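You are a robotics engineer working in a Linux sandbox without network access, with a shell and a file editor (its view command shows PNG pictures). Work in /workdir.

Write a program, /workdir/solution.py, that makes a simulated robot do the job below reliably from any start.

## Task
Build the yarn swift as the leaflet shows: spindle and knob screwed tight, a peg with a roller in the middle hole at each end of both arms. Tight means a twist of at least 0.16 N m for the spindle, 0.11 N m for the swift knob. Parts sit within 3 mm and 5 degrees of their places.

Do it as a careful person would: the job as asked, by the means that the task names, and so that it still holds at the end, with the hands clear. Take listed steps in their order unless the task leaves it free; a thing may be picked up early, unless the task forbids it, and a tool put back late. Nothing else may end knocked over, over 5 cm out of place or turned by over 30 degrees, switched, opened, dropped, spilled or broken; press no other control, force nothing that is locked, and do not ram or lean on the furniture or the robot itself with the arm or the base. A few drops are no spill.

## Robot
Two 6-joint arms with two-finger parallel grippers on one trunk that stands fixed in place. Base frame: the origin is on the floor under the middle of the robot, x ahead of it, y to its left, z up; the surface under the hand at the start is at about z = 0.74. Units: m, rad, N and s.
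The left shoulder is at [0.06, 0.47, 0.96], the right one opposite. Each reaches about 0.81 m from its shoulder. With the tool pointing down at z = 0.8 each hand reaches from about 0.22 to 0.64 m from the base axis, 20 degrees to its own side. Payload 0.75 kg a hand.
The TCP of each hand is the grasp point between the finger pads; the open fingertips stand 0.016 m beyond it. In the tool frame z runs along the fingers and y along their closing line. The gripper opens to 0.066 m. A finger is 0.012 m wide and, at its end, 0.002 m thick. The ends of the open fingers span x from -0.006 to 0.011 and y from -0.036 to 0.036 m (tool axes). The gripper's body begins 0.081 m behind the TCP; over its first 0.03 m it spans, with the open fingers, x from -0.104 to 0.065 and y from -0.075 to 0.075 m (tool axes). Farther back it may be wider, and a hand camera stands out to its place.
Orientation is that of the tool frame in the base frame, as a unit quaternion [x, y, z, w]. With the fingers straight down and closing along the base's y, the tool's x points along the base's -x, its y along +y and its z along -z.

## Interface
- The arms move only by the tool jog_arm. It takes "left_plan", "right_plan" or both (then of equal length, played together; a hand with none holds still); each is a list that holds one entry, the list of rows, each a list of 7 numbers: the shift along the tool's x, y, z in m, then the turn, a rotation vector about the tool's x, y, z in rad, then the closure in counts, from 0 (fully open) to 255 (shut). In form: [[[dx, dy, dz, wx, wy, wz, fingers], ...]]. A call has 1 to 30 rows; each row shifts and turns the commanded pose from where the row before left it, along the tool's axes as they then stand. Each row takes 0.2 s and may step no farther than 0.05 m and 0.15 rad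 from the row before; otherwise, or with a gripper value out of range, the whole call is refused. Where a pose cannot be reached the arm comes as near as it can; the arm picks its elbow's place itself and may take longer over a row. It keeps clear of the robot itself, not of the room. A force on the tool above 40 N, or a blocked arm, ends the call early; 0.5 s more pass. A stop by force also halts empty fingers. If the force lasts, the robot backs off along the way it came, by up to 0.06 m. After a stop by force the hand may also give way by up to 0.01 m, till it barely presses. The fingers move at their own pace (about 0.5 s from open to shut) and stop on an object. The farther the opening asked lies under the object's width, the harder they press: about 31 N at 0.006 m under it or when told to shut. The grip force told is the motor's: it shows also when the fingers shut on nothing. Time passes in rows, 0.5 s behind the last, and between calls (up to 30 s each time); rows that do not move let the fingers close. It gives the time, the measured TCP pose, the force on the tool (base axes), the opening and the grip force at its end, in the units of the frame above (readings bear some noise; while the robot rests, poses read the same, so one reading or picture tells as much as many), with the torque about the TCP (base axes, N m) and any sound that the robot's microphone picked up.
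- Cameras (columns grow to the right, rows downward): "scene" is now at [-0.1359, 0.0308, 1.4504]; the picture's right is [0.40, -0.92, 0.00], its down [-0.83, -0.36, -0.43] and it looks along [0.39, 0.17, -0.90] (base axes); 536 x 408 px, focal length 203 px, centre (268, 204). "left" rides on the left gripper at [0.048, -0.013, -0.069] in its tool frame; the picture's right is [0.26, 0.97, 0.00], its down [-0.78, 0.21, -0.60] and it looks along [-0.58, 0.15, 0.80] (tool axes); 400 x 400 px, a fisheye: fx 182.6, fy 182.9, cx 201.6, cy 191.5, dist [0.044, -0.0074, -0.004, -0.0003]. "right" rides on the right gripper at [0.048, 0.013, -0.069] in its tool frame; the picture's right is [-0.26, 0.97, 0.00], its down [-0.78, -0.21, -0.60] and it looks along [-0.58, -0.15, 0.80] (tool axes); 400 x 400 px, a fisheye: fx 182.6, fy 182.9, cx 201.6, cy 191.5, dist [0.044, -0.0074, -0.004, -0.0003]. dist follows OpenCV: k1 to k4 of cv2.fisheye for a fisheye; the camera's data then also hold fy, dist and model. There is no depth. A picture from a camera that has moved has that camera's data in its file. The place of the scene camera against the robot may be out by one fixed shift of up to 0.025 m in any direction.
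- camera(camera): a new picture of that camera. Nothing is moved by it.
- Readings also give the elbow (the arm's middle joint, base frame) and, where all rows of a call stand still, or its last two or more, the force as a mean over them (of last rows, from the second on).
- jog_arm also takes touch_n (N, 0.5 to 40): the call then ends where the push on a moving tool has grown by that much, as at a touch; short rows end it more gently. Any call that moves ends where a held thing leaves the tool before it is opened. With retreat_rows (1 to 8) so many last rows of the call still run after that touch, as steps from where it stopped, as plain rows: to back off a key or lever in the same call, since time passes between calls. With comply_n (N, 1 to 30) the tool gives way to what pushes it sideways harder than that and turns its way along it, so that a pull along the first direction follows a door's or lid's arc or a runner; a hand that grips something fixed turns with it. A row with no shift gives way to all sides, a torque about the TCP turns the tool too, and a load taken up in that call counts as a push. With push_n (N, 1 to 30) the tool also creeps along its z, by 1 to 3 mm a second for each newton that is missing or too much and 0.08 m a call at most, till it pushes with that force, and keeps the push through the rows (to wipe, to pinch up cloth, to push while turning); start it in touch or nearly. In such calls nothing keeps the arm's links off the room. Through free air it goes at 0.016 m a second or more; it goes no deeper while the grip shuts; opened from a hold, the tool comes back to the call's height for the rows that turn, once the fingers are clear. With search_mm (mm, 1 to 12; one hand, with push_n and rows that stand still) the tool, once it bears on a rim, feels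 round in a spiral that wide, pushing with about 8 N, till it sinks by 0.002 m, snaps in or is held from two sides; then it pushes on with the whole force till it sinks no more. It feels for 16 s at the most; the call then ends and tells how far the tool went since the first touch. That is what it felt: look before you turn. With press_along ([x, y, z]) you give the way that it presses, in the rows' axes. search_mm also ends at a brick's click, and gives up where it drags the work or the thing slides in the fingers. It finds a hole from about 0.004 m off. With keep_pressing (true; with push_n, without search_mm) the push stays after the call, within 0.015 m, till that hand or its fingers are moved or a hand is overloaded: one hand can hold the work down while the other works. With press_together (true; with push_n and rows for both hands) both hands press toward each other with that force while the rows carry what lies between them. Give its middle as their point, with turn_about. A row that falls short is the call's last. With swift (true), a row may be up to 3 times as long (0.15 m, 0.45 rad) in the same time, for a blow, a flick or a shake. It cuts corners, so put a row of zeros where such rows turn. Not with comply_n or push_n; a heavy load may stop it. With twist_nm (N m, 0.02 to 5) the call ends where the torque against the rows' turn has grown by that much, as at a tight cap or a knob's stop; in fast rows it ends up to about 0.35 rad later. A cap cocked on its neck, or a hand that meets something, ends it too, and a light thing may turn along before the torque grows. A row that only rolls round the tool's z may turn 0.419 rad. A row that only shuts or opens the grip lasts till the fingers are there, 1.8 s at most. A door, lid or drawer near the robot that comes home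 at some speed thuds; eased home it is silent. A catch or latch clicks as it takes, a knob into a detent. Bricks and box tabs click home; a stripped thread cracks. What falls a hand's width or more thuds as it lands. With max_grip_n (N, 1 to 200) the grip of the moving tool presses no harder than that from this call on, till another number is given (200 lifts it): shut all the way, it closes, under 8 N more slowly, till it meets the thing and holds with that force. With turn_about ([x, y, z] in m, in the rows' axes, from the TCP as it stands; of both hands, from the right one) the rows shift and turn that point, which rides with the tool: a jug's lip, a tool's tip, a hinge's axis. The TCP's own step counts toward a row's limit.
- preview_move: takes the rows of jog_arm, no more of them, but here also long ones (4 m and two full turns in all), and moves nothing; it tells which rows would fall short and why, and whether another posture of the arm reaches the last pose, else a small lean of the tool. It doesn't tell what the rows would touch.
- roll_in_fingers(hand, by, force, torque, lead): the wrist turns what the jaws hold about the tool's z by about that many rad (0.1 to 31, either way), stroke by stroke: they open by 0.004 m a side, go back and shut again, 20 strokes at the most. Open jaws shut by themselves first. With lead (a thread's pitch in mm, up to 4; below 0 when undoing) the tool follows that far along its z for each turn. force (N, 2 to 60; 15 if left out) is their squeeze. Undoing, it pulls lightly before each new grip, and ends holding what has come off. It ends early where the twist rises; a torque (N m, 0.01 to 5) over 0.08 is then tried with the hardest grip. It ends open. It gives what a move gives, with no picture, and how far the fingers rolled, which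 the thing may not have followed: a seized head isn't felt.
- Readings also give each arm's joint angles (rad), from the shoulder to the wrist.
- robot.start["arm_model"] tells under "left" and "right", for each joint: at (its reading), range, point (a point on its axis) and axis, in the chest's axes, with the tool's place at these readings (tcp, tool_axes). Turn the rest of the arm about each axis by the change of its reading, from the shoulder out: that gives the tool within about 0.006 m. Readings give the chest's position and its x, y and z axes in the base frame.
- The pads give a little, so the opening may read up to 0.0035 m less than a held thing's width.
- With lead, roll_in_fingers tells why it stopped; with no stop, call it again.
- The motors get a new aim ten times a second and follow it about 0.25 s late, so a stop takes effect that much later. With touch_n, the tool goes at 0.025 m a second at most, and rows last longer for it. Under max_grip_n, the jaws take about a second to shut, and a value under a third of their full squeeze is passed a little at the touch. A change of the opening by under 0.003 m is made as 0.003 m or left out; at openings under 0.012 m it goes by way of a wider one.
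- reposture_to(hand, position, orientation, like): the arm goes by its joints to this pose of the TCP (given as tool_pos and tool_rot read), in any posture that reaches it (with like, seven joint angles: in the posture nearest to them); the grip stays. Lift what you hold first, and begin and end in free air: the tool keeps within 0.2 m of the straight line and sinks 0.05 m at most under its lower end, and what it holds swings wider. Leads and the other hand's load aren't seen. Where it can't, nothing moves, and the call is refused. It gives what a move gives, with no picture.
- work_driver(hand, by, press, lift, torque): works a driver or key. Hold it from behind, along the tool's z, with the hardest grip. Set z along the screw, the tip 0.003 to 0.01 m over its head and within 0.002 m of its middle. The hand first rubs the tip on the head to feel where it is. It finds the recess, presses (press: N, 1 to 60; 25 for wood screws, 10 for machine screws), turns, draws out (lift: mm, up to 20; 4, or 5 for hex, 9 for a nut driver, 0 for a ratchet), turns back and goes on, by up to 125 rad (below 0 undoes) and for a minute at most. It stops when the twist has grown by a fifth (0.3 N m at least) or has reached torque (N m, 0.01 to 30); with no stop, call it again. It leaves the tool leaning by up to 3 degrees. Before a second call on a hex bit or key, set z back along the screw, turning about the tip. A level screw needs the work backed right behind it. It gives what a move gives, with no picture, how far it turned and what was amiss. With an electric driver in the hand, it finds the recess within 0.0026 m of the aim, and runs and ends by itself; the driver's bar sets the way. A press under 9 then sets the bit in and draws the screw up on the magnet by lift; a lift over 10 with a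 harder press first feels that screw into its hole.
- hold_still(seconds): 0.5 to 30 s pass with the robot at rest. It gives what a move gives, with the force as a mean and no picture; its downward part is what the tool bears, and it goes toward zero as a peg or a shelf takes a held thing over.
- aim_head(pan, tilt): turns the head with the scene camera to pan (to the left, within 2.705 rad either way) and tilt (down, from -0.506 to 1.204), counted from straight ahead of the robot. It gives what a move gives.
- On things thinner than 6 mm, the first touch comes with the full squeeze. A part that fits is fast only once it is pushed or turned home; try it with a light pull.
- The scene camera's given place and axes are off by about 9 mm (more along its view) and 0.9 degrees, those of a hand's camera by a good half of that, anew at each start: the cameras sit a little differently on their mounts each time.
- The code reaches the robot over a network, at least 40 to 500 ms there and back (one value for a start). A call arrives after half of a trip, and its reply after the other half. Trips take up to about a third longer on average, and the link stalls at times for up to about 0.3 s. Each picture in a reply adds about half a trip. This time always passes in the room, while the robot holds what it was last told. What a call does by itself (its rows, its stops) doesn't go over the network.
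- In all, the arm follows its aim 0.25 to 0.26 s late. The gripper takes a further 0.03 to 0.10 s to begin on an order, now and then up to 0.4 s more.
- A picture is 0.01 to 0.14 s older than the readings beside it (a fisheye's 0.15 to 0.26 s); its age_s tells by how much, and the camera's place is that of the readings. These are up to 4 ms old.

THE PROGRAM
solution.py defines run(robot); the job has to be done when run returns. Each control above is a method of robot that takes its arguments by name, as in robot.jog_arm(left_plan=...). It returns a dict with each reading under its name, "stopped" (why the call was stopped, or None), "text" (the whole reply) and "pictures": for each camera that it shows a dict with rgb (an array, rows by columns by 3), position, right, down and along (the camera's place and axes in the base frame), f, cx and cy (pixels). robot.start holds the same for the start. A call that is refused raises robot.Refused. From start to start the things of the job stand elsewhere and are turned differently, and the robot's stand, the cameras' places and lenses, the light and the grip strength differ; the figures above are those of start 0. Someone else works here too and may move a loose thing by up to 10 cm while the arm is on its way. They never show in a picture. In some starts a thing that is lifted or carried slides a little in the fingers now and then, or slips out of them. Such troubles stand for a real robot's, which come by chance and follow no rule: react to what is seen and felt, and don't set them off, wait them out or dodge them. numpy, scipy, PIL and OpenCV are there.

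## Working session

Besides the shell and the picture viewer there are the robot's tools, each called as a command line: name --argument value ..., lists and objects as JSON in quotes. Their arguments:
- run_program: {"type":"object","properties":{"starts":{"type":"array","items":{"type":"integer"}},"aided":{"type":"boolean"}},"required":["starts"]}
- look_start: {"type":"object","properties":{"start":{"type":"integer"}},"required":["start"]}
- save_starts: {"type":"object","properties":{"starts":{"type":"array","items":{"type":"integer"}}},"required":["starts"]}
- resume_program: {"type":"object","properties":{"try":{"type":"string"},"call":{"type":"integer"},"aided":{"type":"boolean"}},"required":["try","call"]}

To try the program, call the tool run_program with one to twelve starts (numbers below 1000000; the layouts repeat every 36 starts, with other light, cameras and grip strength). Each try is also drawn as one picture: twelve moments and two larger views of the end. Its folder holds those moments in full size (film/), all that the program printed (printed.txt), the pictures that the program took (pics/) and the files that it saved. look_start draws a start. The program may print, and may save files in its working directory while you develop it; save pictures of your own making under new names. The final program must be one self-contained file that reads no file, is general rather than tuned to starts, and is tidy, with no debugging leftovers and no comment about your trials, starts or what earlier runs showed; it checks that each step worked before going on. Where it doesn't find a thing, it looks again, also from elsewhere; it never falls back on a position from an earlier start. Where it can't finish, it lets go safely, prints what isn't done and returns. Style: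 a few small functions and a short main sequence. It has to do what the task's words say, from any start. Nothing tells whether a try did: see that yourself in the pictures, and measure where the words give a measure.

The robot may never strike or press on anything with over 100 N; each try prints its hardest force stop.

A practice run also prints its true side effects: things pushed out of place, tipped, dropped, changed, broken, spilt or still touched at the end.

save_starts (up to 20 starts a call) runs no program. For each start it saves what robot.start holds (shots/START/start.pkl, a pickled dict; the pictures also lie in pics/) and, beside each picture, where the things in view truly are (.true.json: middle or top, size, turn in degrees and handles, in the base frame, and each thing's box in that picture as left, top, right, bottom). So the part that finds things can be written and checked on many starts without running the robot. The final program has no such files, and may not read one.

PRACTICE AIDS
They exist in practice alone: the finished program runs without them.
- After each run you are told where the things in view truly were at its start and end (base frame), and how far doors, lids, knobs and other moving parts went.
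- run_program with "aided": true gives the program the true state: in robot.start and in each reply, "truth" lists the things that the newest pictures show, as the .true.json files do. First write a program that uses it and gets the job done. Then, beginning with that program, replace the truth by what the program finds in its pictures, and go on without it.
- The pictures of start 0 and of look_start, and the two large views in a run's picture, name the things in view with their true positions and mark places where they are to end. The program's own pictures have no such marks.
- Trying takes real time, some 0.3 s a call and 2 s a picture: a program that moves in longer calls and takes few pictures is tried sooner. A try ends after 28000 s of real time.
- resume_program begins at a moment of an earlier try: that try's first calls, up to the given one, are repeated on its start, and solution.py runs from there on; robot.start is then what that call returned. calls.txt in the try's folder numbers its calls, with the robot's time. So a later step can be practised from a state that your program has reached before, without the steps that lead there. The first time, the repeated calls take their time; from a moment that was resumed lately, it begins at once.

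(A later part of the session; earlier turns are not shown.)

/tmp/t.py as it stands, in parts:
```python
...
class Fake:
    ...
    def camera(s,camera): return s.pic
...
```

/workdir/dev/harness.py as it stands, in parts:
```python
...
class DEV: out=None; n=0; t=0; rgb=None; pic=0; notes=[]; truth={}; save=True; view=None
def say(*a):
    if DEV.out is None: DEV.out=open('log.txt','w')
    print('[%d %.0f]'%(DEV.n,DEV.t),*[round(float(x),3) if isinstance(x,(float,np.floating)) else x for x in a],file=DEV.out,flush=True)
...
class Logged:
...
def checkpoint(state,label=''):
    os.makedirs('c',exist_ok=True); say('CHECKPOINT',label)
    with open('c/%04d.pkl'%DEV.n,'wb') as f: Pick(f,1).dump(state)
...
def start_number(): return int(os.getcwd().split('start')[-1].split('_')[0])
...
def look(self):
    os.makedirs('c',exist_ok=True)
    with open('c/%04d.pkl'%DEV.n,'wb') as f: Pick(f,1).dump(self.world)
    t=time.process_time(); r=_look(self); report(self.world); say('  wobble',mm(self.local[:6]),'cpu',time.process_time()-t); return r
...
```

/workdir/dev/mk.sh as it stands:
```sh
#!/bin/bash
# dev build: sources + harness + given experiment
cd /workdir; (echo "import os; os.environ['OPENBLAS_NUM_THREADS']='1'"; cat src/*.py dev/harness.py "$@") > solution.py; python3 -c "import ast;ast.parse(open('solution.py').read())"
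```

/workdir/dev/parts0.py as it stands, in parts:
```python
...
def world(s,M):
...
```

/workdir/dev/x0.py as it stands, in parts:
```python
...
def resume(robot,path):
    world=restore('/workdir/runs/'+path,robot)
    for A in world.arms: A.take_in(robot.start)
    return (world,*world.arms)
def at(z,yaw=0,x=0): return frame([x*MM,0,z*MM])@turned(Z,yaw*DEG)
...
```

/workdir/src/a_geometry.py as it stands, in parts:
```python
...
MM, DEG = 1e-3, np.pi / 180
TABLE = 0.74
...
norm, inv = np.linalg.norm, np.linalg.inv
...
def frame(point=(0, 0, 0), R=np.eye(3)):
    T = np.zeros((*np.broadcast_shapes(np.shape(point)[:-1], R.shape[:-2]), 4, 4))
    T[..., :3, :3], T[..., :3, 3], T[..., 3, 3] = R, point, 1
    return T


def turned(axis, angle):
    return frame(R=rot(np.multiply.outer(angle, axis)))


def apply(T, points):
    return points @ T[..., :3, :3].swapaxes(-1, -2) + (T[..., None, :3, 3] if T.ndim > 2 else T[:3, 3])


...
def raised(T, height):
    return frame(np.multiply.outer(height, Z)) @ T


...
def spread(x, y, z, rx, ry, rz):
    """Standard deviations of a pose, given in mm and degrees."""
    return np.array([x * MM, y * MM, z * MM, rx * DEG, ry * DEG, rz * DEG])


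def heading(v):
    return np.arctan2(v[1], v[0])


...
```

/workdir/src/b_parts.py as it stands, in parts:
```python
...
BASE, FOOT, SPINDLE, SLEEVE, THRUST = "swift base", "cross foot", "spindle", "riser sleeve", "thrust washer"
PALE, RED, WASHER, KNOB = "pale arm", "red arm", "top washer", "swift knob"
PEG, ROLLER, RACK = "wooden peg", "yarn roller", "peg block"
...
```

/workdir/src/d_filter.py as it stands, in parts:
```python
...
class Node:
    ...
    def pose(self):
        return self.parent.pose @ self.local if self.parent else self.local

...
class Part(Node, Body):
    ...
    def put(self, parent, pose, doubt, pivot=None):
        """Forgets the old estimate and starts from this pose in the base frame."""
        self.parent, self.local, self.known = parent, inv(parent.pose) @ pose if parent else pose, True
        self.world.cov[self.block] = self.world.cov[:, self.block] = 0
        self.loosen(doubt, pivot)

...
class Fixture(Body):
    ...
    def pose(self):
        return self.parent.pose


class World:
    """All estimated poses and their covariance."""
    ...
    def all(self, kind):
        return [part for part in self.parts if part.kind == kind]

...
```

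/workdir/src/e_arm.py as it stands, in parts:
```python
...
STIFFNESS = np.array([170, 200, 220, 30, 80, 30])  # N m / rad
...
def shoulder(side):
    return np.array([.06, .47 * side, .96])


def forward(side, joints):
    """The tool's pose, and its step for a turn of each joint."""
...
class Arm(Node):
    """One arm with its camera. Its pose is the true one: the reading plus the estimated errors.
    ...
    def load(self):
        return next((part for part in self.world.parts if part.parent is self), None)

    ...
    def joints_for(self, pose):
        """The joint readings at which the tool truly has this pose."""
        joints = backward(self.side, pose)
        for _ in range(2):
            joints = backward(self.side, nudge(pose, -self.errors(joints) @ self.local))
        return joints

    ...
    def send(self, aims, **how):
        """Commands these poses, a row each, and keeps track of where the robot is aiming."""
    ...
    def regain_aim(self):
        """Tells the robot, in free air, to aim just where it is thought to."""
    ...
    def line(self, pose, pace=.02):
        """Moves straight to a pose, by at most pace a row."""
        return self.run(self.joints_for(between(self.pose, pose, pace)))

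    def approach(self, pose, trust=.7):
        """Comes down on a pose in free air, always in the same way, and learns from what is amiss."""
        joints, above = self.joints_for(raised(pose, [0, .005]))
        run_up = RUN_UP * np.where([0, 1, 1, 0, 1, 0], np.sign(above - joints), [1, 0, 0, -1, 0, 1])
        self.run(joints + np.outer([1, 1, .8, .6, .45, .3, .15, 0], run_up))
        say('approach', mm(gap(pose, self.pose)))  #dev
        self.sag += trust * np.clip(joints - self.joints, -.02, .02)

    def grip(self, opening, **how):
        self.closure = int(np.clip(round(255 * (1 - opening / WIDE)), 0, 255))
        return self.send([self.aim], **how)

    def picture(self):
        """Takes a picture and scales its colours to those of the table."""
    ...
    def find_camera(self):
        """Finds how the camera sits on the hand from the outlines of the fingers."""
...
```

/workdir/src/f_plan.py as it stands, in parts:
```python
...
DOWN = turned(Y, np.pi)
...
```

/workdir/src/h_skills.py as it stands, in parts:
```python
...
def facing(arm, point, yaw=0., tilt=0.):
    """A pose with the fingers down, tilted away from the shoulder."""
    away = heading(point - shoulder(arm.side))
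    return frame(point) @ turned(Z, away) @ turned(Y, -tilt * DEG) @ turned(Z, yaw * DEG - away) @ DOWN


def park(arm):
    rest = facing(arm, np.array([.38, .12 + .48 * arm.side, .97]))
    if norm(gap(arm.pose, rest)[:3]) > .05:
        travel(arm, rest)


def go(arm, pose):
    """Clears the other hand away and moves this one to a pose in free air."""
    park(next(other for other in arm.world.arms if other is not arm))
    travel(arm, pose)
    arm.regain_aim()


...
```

View /workdir/view/a.png

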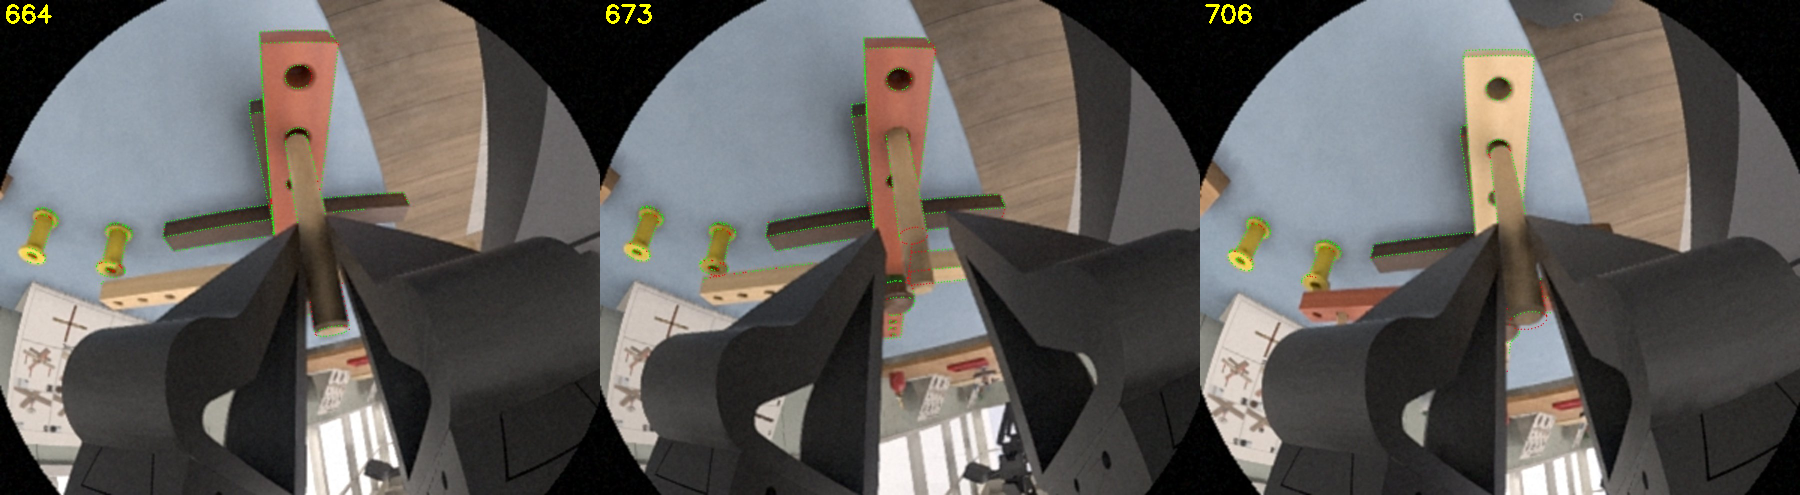

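```bash
cd /workdir && cat > /tmp/x.py <<'E'
def run(robot):
    robot=Logged(robot); world,L,R=resume(robot,'026_start7/c/0714.pkl'); P={p.kind:p for p in world.parts}; B=P[BASE]; K=P[KNOB]; A=P[PALE]
    robot.camera(camera='scene'); peg=world.all(PEG)[1]
    hole=peg.pose[:3,3]; out=heading(hole-B.pose[:3,3]); H=frame([*hole[:2],TABLE+.163])@turned(Z,out)
    def palm(d,flip): return H@frame([np.clip(d,0,.02)*.8,0,-d])@turned(Y,15*DEG)@turned(Z,flip)@DOWN@frame([0,0,.081])
    flip=min((0,np.pi),key=lambda f:abs(R.joints_for(palm(0,f))[5])); say(flip,R.joints_for(palm(-.1,flip)),R.joints_for(palm(0,flip)),R.joints_for(palm(.03,flip)))
    def show(): say('palm',apply(inv(H)@R.pose,-.081*Z)*1000,R.force,[(t['name'][:3],t['centre'],t['tilt']) for t in DEV.truth if t['name'] in(BASE,PALE) or t['name']==PEG and t['centre'][0]<.4])
    R.grip(.05); show()
    for d in (-20,-10,-5,0,5,10,15,20,25,30):
        R.line(palm(d*MM,flip),.004); show()
        if d in(-10,10): R.look(); robot.camera(camera='scene')
    for f in (4,8,12,16,20,24,28):
        R.send([forward(-1,R.joints_for(palm(.03,flip))+R.sag+R.lead-forward(-1,R.joints)[1][2]*f/STIFFNESS)[0]]*2); show()
        if R.force[2]>24: break
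    R.look(); robot.camera(camera='scene')
    R.line(palm(.015,flip),.003); show(); R.line(palm(-.02,flip),.004); show(); R.look(); R.line(palm(-.07,flip),.01); R.look(); robot.camera(camera='scene'); show(); checkpoint(world)
E
dev/mk.sh dev/x0.py /tmp/x.py
```

```text
(no output)
```

resume_program --try "026_start7" --call 714 --aided true

```text
start 7: the program ran to its end; ended at 1497 s after 31 calls; force stops 0; side effects: swift lower is still touched; picture: runs/028_start7/film.png
truly, at the start (base frame, m): swift base middle [0.579, 0.231, 0.75], turned -177.0 degrees; cross foot middle [0.561, 0.431, 0.75], turned -166.0 degrees; riser sleeve middle [0.294, -0.087, 0.75], turned 81.0 degrees; thrust washer middle [0.396, -0.009, 0.744], turned 87.0 degrees; pale arm middle [0.601, 0.584, 0.75], turned -5.0 degrees; red arm middle [0.543, 0.684, 0.75], turned -5.0 degrees; top washer middle [0.462, 0.03, 0.744], turned -128.0 degrees; wooden peg middle [0.549, -0.075, 0.786], turned -109.0 degrees; yarn roller middle [0.536, 0.133, 0.765], turned -127.0 degrees; wooden peg middle [0.533, -0.117, 0.786], turned -109.0 degrees; yarn roller middle [0.571, 0.05, 0.765], turned -63.0 degrees; wooden peg middle [0.518, -0.16, 0.786], turned -109.0 degrees; yarn roller middle [0.433, -0.096, 0.765], turned -88.0 degrees; wooden peg middle [0.503, -0.202, 0.786], turned -109.0 degrees; yarn roller middle [0.355, -0.106, 0.765], turned -64.0 degrees; spindle middle [0.564, -0.033, 0.796], turned -109.0 degrees
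truly, at the end (base frame, m): swift base middle [0.38, 0.241, 0.75], turned 151.0 degrees; cross foot middle [0.38, 0.241, 0.75], turned -119.0 degrees; riser sleeve middle [0.381, 0.242, 0.786], turned -36.0 degrees; thrust washer middle [0.381, 0.242, 0.801], turned -36.0 degrees; pale arm middle [0.381, 0.242, 0.815], turned -123.0 degrees; red arm middle [0.381, 0.242, 0.815], turned 146.0 degrees; top washer middle [0.381, 0.243, 0.829], turned 68.0 degrees; wooden peg middle [0.505, 0.164, 0.858], turned -19.0 degrees; yarn roller middle [0.537, 0.134, 0.765], turned -127.0 degrees; wooden peg middle [0.313, 0.136, 0.866], turned -61.0 degrees; yarn roller middle [0.571, 0.05, 0.765], turned -63.0 degrees; wooden peg middle [0.515, -0.16, 0.786], turned -107.0 degrees; yarn roller middle [0.433, -0.096, 0.765], turned -88.0 degrees; wooden peg middle [0.502, -0.203, 0.786], turned -107.0 degrees; yarn roller middle [0.355, -0.106, 0.765], turned -64.0 degrees; spindle middle [0.381, 0.242, 0.794], turned 105.0 degrees
```

```bash
cd /workdir && W=230 dev/lg 28 7 'approach\|hold_still\|CHECK' | head -150
```

```text
[715 1444] 3.142 [ 1.2  1.1  0.2 -0.1  1.6  0.2] [ 1.2  1.3  0.2 -0.1  1.4  0.2] [ 1.2  1.1  0.6 -0.1  1.2  0.2]
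[716 1446] palm [28.6  6.6 89.4] [-0.5 -0.7 -1.8] [('swi', [0.38, 0.241, 0.75], 0), ('pal', [0.38, 0.242, 0.814], 0), ('woo', [0.303, 0.12, 0.861], 9)]
[717 1452] palm [ 22.2   3.2 -16.2] [0.9 3.1 6. ] [('swi', [0.38, 0.241, 0.75], 1), ('pal', [0.379, 0.239, 0.815], 6), ('woo', [0.301, 0.119, 0.848], 9)]
[718 1455] palm [ 19.9   2.9 -17.3] [2.  4.1 4.4] [('swi', [0.38, 0.241, 0.75], 1), ('pal', [0.379, 0.239, 0.815], 6), ('woo', [0.299, 0.121, 0.847], 11)]
[719 1455] SEEN base:119/1.00 pale:222/0.14 red:193/0.46 peg:13/0.00 block:10/0.00 peg:49/0.06
[721 1460] palm [ 18.2   3.1 -15.5] [-2.2 -4.9  3.4] [('swi', [0.38, 0.241, 0.75], 1), ('pal', [0.379, 0.24, 0.815], 5), ('woo', [0.299, 0.122, 0.85], 12)]
[722 1463] palm [ 17.5   2.2 -19.7] [2.6 6.4 3.7] [('swi', [0.38, 0.241, 0.75], 2), ('pal', [0.379, 0.239, 0.815], 6), ('woo', [0.299, 0.122, 0.847], 12)]
[723 1466] palm [ 10.3   1.6 -16.3] [-2.7 -5.8  0.9] [('swi', [0.38, 0.241, 0.75], 0), ('pal', [0.38, 0.241, 0.815], 3), ('woo', [0.301, 0.128, 0.853], 19)]
[724 1468] palm [  8.5  -0.9 -11.3] [ 3.4  9.9 -1.1] [('swi', [0.38, 0.241, 0.75], 0), ('pal', [0.38, 0.241, 0.814], 0), ('woo', [0.304, 0.132, 0.859], 24)]
[725 1468] SEEN base:96/0.71 pale:219/0.07 red:156/0.87 knob:23/0.00 peg:62/0.05
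[727 1470] palm [ 12.6  -2.3 -16.4] [ 3.7 10.  -1.6] [('swi', [0.38, 0.241, 0.75], 0), ('pal', [0.38, 0.241, 0.814], 0), ('woo', [0.304, 0.132, 0.859], 24)]
[728 1472] palm [ 15.8   0.5 -21.7] [ 4.2 10.  -2.6] [('swi', [0.38, 0.241, 0.75], 0), ('pal', [0.38, 0.241, 0.814], 0), ('woo', [0.304, 0.132, 0.859], 24)]
[729 1473] palm [ 15.6   0.5 -22.3] [ 1.7  4.  -0.6] [('swi', [0.38, 0.241, 0.75], 0), ('pal', [0.38, 0.241, 0.814], 0), ('woo', [0.304, 0.132, 0.859], 24)]
[730 1474] palm [ 16.2   0.5 -27.8] [ 1.1  2.9 -0.1] [('swi', [0.38, 0.241, 0.75], 0), ('pal', [0.38, 0.241, 0.814], 0), ('woo', [0.304, 0.132, 0.859], 24)]
[731 1475] palm [ 18.9   1.2 -36.6] [-2.5 -6.3  0.2] [('swi', [0.38, 0.241, 0.75], 0), ('pal', [0.38, 0.241, 0.814], 0), ('woo', [0.304, 0.132, 0.859], 24)]
[732 1476] palm [ 20.7   0.6 -44.5] [-1.9 -4.3  1.3] [('swi', [0.38, 0.241, 0.75], 0), ('pal', [0.38, 0.241, 0.814], 0), ('woo', [0.304, 0.132, 0.859], 24)]
[733 1478] palm [ 23.2   1.2 -54. ] [-2.7 -7.7  1.3] [('swi', [0.38, 0.241, 0.75], 1), ('pal', [0.38, 0.24, 0.815], 4), ('woo', [0.303, 0.13, 0.85], 25)]
[734 1479] palm [ 23.3   0.8 -57. ] [-0.3  0.6  3.1] [('swi', [0.38, 0.241, 0.75], 1), ('pal', [0.379, 0.239, 0.815], 5), ('woo', [0.303, 0.13, 0.847], 26)]
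[735 1480] palm [ 24.    0.9 -60.8] [2.2 3.  5.3] [('swi', [0.38, 0.241, 0.75], 2), ('pal', [0.379, 0.239, 0.815], 6), ('woo', [0.302, 0.13, 0.843], 26)]
[736 1482] palm [ 24.6   1.6 -63. ] [-1.9 -2.5 12.2] [('swi', [0.38, 0.241, 0.751], 2), ('pal', [0.379, 0.238, 0.816], 7), ('woo', [0.302, 0.129, 0.841], 26)]
[737 1483] palm [ 24.6   1.6 -62.9] [ 0.3 -0.1 16.8] [('swi', [0.38, 0.241, 0.751], 2), ('pal', [0.379, 0.238, 0.816], 7), ('woo', [0.302, 0.129, 0.841], 27)]
[738 1483] SEEN foot:89/0.27
[740 1489] palm [ 11.5   1.8 -14.8] [-0.1 -0.8 -2.4] [('swi', [0.38, 0.241, 0.75], 0), ('pal', [0.38, 0.241, 0.814], 0), ('woo', [0.307, 0.135, 0.856], 32)]
[741 1492] palm [ 24.5   5.2 -26.6] [ 2.5  6.  -1.6] [('swi', [0.38, 0.241, 0.75], 0), ('pal', [0.38, 0.241, 0.814], 0), ('woo', [0.308, 0.133, 0.856], 32)]
[742 1492] SEEN base:109/0.85 pale:197/0.08 red:202/0.73 peg:18/0.00 peg:40/0.02
[744 1495] SEEN base:144/0.68 pale:212/0.44 red:196/0.97 knob:20/0.42 block:27/1.00 peg:80/0.22
[745 1495] palm [33.3  5.8  1.5] [ 0.8  3.  -2.8] [('swi', [0.38, 0.241, 0.75], 1), ('pal', [0.381, 0.242, 0.815], 4), ('woo', [0.313, 0.136, 0.866], 36)]
```

```bash
cd /workdir && cat > /tmp/x.py <<'E'
def run(robot):
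    robot=Logged(robot); world,L,R=resume(robot,'026_start7/c/0714.pkl'); P={p.kind:p for p in world.parts}; B=P[BASE]; K=P[KNOB]; A=P[PALE]
    R.line(raised(R.pose,.02))
    for peg in world.all(PEG)[:2]: peg.put(peg.parent,peg.parent.pose@at(14,0,np.sign(peg.local[0,3])*150),spread(.3,.3,1,4,4,0))
    for peg in world.all(PEG)[1::-1]:
        hole=peg.pose[:3,3]; out=heading(hole-B.pose[:3,3]); H=frame([*hole[:2],TABLE+.163])@turned(Z,out)
        def palm(d,flip): return H@frame([np.clip(d,0,.02)*.8,0,-d])@turned(Y,8*DEG)@turned(Z,flip)@DOWN@frame([0,0,.081])
        flip=min((0,np.pi),key=lambda f:abs(L.joints_for(palm(0,f))[5])); say(flip,L.joints_for(palm(-.1,flip)),L.joints_for(palm(.03,flip)),(inv(H)@palm(0,flip))[:3,2])
        def show(): say('palm',apply(inv(H)@L.pose,-.081*Z)*1000,L.force,[(t['name'][:3],t['centre'],t['tilt']) for t in DEV.truth if t['name'] in(BASE,PALE) or t['name']==PEG and norm(t['centre'][:2]-hole[:2])<.05])
        go(L,palm(-.125,flip)); L.grip(.05); L.look(); L.approach(palm(-.115,flip),1); L.look(); show(); checkpoint(world)
        for d in (-50,-20,-10,-5,0,5,10,15,20,25,30):
            L.line(palm(d*MM,flip),.006); show()
            if L.force[2]>20: break
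        for f in (4,8,12,16,20,24,28):
            if L.force[2]>24: break
            L.send([forward(1,L.joints_for(palm(d*MM,flip))+L.sag+L.lead-forward(1,L.joints)[1][2]*f/STIFFNESS)[0]]*2); show()
        L.picture()
        L.line(palm(d*MM-.015,flip),.003); show(); L.line(palm(-.04,flip),.004); show(); L.line(palm(-.125,flip),.01); L.look(); show(); checkpoint(world)
E
dev/mk.sh dev/x0.py /tmp/x.py
```

```text
(no output)
```

resume_program --try "026_start7" --call 714 --aided true

```text
start 7: the program ran to its end; ended at 1538 s after 52 calls; force stops 0; side effects: none; picture: runs/029_start7/film.png
truly, at the start (base frame, m): swift base middle [0.579, 0.231, 0.75], turned -177.0 degrees; cross foot middle [0.561, 0.431, 0.75], turned -166.0 degrees; riser sleeve middle [0.294, -0.087, 0.75], turned 81.0 degrees; thrust washer middle [0.396, -0.009, 0.744], turned 87.0 degrees; pale arm middle [0.601, 0.584, 0.75], turned -5.0 degrees; red arm middle [0.543, 0.684, 0.75], turned -5.0 degrees; top washer middle [0.462, 0.03, 0.744], turned -128.0 degrees; wooden peg middle [0.549, -0.075, 0.786], turned -109.0 degrees; yarn roller middle [0.536, 0.133, 0.765], turned -127.0 degrees; wooden peg middle [0.533, -0.117, 0.786], turned -109.0 degrees; yarn roller middle [0.571, 0.05, 0.765], turned -63.0 degrees; wooden peg middle [0.518, -0.16, 0.786], turned -109.0 degrees; yarn roller middle [0.433, -0.096, 0.765], turned -88.0 degrees; wooden peg middle [0.503, -0.202, 0.786], turned -109.0 degrees; yarn roller middle [0.355, -0.106, 0.765], turned -64.0 degrees; spindle middle [0.564, -0.033, 0.796], turned -109.0 degrees
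truly, at the end (base frame, m): swift base middle [0.38, 0.241, 0.75], turned 151.0 degrees; cross foot middle [0.38, 0.242, 0.75], turned -119.0 degrees; pale arm middle [0.38, 0.242, 0.814], turned -121.0 degrees; red arm middle [0.38, 0.242, 0.814], turned 149.0 degrees; wooden peg middle [0.508, 0.164, 0.855], turned -17.0 degrees; yarn roller middle [0.537, 0.134, 0.765], turned -126.0 degrees; wooden peg middle [0.303, 0.114, 0.851], turned -75.0 degrees; yarn roller middle [0.571, 0.05, 0.765], turned -63.0 degrees; wooden peg middle [0.515, -0.16, 0.786], turned -107.0 degrees; yarn roller middle [0.433, -0.096, 0.765], turned -88.0 degrees; wooden peg middle [0.502, -0.203, 0.786], turned -107.0 degrees; yarn roller middle [0.355, -0.106, 0.765], turned -64.0 degrees; swift knob middle [0.38, 0.241, 0.844], turned 175.0 degrees; peg block middle [0.528, -0.117, 0.751], turned -107.0 degrees; yarn swift leaflet middle [0.871, 0.268, 0.873], turned -95.0 degrees
```

```bash
cd /workdir && W=200 dev/lg 29 7 'approach\|hold_still\|CHECK' | head -150
```

```text
[715 1446] 0 [ 1.   0.3  1.6 -0.1  1.2 -1.1] [ 1.   0.6  1.7 -0.1  0.9 -1. ] [-0.1 -0.  -1. ]
[719 1456] SEEN base:163/0.81 pale:205/0.95 red:186/0.43 knob:28/0.22 roller:74/0.87 block:109/0.38 peg:12/0.65 roller:92/0.86 roller:19/0.98
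[721 1460] SEEN base:164/0.87 pale:219/0.98 red:178/0.46 knob:22/0.28 roller:77/0.89 block:104/0.48 peg:15/0.56 roller:92/0.94 roller:26/0.96
[721 1460] palm [  2.7   4.8 114.9] [-0.2 -0.7  2.6] [('swi', [0.38, 0.241, 0.75], 0), ('pal', [0.38, 0.242, 0.814], 0), ('woo', [0.303, 0.12, 0.861], 9)]
[722 1464] palm [ 0.9  3.3 52.2] [ 0.3 -0.1  1.4] [('swi', [0.38, 0.241, 0.75], 0), ('pal', [0.38, 0.242, 0.814], 0), ('woo', [0.303, 0.12, 0.861], 9)]
[723 1466] palm [ 0.8  4.1 23.1] [0.8 0.3 2.2] [('swi', [0.38, 0.241, 0.75], 0), ('pal', [0.38, 0.242, 0.814], 0), ('woo', [0.303, 0.12, 0.861], 9)]
[724 1467] palm [ 0.5  3.9 13.6] [ 0.8 -1.   1.1] [('swi', [0.38, 0.241, 0.75], 0), ('pal', [0.38, 0.242, 0.814], 0), ('woo', [0.303, 0.12, 0.861], 9)]
[725 1468] palm [1.  4.1 8.7] [ 1.1 -0.4  0.7] [('swi', [0.38, 0.241, 0.75], 0), ('pal', [0.38, 0.242, 0.814], 0), ('woo', [0.303, 0.12, 0.861], 9)]
[726 1470] palm [1.1 3.6 3.5] [ 0.8 -1.4  2.9] [('swi', [0.38, 0.241, 0.75], 0), ('pal', [0.38, 0.241, 0.815], 2), ('woo', [0.302, 0.118, 0.856], 7)]
[727 1471] palm [ 2.9  2.9 -2.6] [-0.1  2.1  3.1] [('swi', [0.38, 0.241, 0.75], 1), ('pal', [0.379, 0.239, 0.815], 5), ('woo', [0.301, 0.116, 0.85], 6)]
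[728 1472] palm [ 5.7  2.4 -5.8] [-0.7  2.6  5.8] [('swi', [0.38, 0.241, 0.75], 2), ('pal', [0.379, 0.239, 0.815], 6), ('woo', [0.3, 0.115, 0.847], 5)]
[729 1474] palm [11.9  5.3 -8.1] [-2.3  3.6  7.8] [('swi', [0.38, 0.241, 0.75], 2), ('pal', [0.379, 0.239, 0.815], 7), ('woo', [0.3, 0.112, 0.844], 1)]
[730 1475] palm [ 18.8   4.4 -11.6] [-1.   1.3 10. ] [('swi', [0.38, 0.241, 0.751], 2), ('pal', [0.378, 0.238, 0.816], 8), ('woo', [0.298, 0.109, 0.84], 4)]
[731 1477] palm [ 19.8   5.5 -14.2] [-1.5  0.  11. ] [('swi', [0.38, 0.241, 0.751], 2), ('pal', [0.378, 0.238, 0.816], 9), ('woo', [0.299, 0.108, 0.838], 5)]
[732 1478] palm [ 19.6   6.8 -17.7] [-1.1 -0.8 12.2] [('swi', [0.38, 0.241, 0.751], 2), ('pal', [0.378, 0.238, 0.816], 9), ('woo', [0.301, 0.107, 0.834], 5)]
[733 1480] palm [ 20.    6.5 -19.7] [-1.7 -2.4 14.9] [('swi', [0.38, 0.241, 0.751], 2), ('pal', [0.378, 0.238, 0.816], 9), ('woo', [0.3, 0.107, 0.832], 6)]
[734 1481] palm [ 20.7   5.6 -21.2] [-2.  -4.  17.7] [('swi', [0.38, 0.241, 0.751], 3), ('pal', [0.378, 0.238, 0.816], 10), ('woo', [0.3, 0.107, 0.831], 6)]
[735 1482] palm [ 21.3   4.8 -22.2] [-2.1 -3.6 20.8] [('swi', [0.38, 0.241, 0.751], 3), ('pal', [0.378, 0.238, 0.816], 10), ('woo', [0.299, 0.107, 0.83], 7)]
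[736 1484] palm [ 22.    3.3 -24.2] [-2.9 -2.9 23.5] [('swi', [0.38, 0.241, 0.751], 3), ('pal', [0.378, 0.238, 0.816], 10), ('woo', [0.298, 0.107, 0.828], 8)]
[737 1485] palm [ 22.6   2.7 -25.4] [-1.8 -3.6 25.4] [('swi', [0.38, 0.241, 0.751], 3), ('pal', [0.378, 0.238, 0.816], 11), ('woo', [0.297, 0.108, 0.827], 8)]
[739 1488] palm [ 14.1   4.2 -11.2] [ 2.3 -4.5 -1.3] [('swi', [0.38, 0.241, 0.75], 1), ('pal', [0.379, 0.24, 0.815], 4), ('woo', [0.301, 0.111, 0.841], 3)]
[740 1491] palm [ 0.2  0.2 39.4] [-0.1 -0.4 -2.6] [('swi', [0.38, 0.241, 0.75], 0), ('pal', [0.38, 0.242, 0.814], 1), ('woo', [0.302, 0.114, 0.848], 2)]
[742 1494] SEEN base:161/0.58 pale:208/0.96 red:217/0.47 knob:39/0.41 roller:75/0.85 block:106/0.34 peg:14/0.48 roller:83/0.95 roller:31/0.92
[742 1494] palm [  0.7   2.1 126. ] [ 0.3  0.8 -1.8] [('swi', [0.38, 0.241, 0.75], 0), ('pal', [0.38, 0.242, 0.814], 1), ('woo', [0.302, 0.114, 0.848], 2)]
[742 1494] 0 [0.6 0.8 0.8 0.1 1.6 0. ] [0.6 1.  0.9 0.1 1.4 0. ] [-0.1 -0.  -1. ]
[745 1501] SEEN foot:159/0.61 pale:158/0.96 red:181/0.88 knob:44/0.46 peg:25/0.83 roller:37/0.81 roller:9/0.89 roller:27/0.82 roller:24/0.76
[747 1504] SEEN foot:163/0.59 pale:135/0.92 red:194/0.90 knob:38/0.38 peg:28/0.87 roller:41/0.83 roller:16/0.97 roller:14/1.00 roller:15/0.93
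[747 1504] palm [ -1.5   3.2 116.4] [ 5.1 -3.5 -0.7] [('swi', [0.38, 0.241, 0.75], 0), ('pal', [0.38, 0.242, 0.814], 1), ('woo', [0.506, 0.166, 0.86], 6)]
[748 1508] palm [ 0.6  0.9 53.2] [1.1 0.1 1.4] [('swi', [0.38, 0.241, 0.75], 0), ('pal', [0.38, 0.242, 0.814], 1), ('woo', [0.506, 0.166, 0.86], 6)]
[749 1511] palm [ 1.1  0.8 24. ] [ 0.8 -1.1  1.6] [('swi', [0.38, 0.241, 0.75], 0), ('pal', [0.38, 0.242, 0.814], 1), ('woo', [0.506, 0.166, 0.86], 6)]
[750 1512] palm [ 1.1  0.7 12.3] [0.7 0.5 2. ] [('swi', [0.38, 0.241, 0.75], 0), ('pal', [0.38, 0.242, 0.814], 1), ('woo', [0.506, 0.166, 0.86], 6)]
[751 1514] palm [0.6 0.3 8.2] [ 1.5 -0.9  1. ] [('swi', [0.38, 0.241, 0.75], 0), ('pal', [0.38, 0.242, 0.814], 1), ('woo', [0.506, 0.166, 0.86], 6)]
[752 1515] palm [0.3 0.7 1.9] [-1.9  2.2  0.7] [('swi', [0.38, 0.241, 0.75], 0), ('pal', [0.38, 0.242, 0.814], 1), ('woo', [0.507, 0.166, 0.855], 4)]
[753 1516] palm [ 3.5  0.9 -0.3] [-6.2  3.4  1.2] [('swi', [0.38, 0.241, 0.75], 0), ('pal', [0.38, 0.242, 0.814], 1), ('woo', [0.508, 0.166, 0.853], 3)]
[754 1517] palm [ 9.6  0.3 -2.2] [-5.7  3.9  4.6] [('swi', [0.38, 0.241, 0.75], 0), ('pal', [0.38, 0.242, 0.814], 2), ('woo', [0.51, 0.164, 0.851], 2)]
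[755 1519] palm [14.5  0.2 -3.4] [-4.2  3.   7.1] [('swi', [0.38, 0.241, 0.75], 0), ('pal', [0.38, 0.242, 0.815], 3), ('woo', [0.512, 0.163, 0.849], 5)]
[756 1520] palm [19.3 -0.5 -4.2] [-3.3  1.8  9.8] [('swi', [0.38, 0.241, 0.75], 0), ('pal', [0.38, 0.241, 0.815], 3), ('woo', [0.514, 0.161, 0.849], 9)]
[757 1522] palm [19.9 -0.2 -7.3] [ 0.8 -0.4 12.7] [('swi', [0.38, 0.241, 0.75], 0), ('pal', [0.38, 0.241, 0.815], 3), ('woo', [0.514, 0.161, 0.846], 9)]
[758 1524] palm [20.8 -0.4 -8. ] [-1.   0.6 15.8] [('swi', [0.38, 0.241, 0.75], 0), ('pal', [0.38, 0.241, 0.815], 3), ('woo', [0.514, 0.161, 0.845], 10)]
[759 1525] palm [21.1 -0.6 -8.3] [ 2.4 -2.3 22. ] [('swi', [0.38, 0.241, 0.75], 0), ('pal', [0.381, 0.241, 0.815], 4), ('woo', [0.514, 0.161, 0.845], 10)]
[760 1526] palm [20.8 -0.4 -8.4] [-2.2  1.3 23.4] [('swi', [0.38, 0.241, 0.75], 0), ('pal', [0.381, 0.241, 0.815], 4), ('woo', [0.514, 0.161, 0.845], 10)]
[761 1528] palm [20.3 -0.5 -9.1] [ 0.6 -0.3 28.2] [('swi', [0.38, 0.241, 0.75], 0), ('pal', [0.381, 0.241, 0.815], 4), ('woo', [0.514, 0.162, 0.844], 10)]
[763 1530] palm [12.5 -0.3 -8.6] [ 3.4 -2.4  3.1] [('swi', [0.38, 0.241, 0.75], 0), ('pal', [0.38, 0.241, 0.815], 3), ('woo', [0.511, 0.163, 0.844], 4)]
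[764 1534] palm [-1.   1.7 39.3] [ 3.3 -1.9 -1.9] [('swi', [0.38, 0.241, 0.75], 0), ('pal', [0.38, 0.242, 0.814], 0), ('woo', [0.508, 0.164, 0.855], 2)]
[766 1537] SEEN foot:158/0.65 pale:158/0.94 red:409/0.87 knob:44/0.46 peg:26/0.13 roller:41/0.87 roller:21/0.99 roller:23/0.89 roller:27/0.74
[766 1537] palm [ -0.2   0.4 128.7] [-0.7  0.8 -1.7] [('swi', [0.38, 0.241, 0.75], 0), ('pal', [0.38, 0.242, 0.814], 0), ('woo', [0.508, 0.164, 0.855], 2)]
```

```bash
cd /workdir && cat > /tmp/x.py <<'E'
def run(robot):
    robot=Logged(robot); world=World(); L,R=Arm(world,robot,'left'),Arm(world,robot,'right'); DEV.save=False
    for A in(R,L): A.regain_aim(); park(A)
    for A in(R,L): A.find_camera()
    robot.camera(camera='scene')
    S=[(L,.36,.82,0,0),(L,.48,.82,90,0),(L,.56,.72,0,15),(L,.5,.6,90,0),(L,.36,.47,0,0),(L,.58,.45,0,15),(L,.5,.35,-90,0),(L,.55,.18,0,15),(L,.46,.12,-90,0),(L,.36,.12,0,0),
       (R,.36,-.1,0,0),(R,.46,-.12,90,0),(R,.55,-.15,0,15),(R,.58,-.36,0,15),(R,.48,-.35,90,0),(R,.36,-.36,0,0)]
    for A,x,y,yaw,t in S:
        go(A,facing(A,np.array([x,y,.96]),yaw,t)); A.picture()
    for t in pickle.load(open('/workdir/dev/allt.pkl','rb'))[start_number()%36]:
        if t['name'] in(BASE,FOOT,SPINDLE):
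            c=np.array(t['centre']); A=L if c[1]>0 else R; d=c-shoulder(A.side); tilt=np.clip((norm(d[:2])-.5)*180,0,45)
            go(A,facing(A,c,heading(d)/DEG,tilt)@frame([-.01,0,-.14])); A.picture()
E
dev/mk.sh dev/x0.py /tmp/x.py
```

```text
(no output)
```

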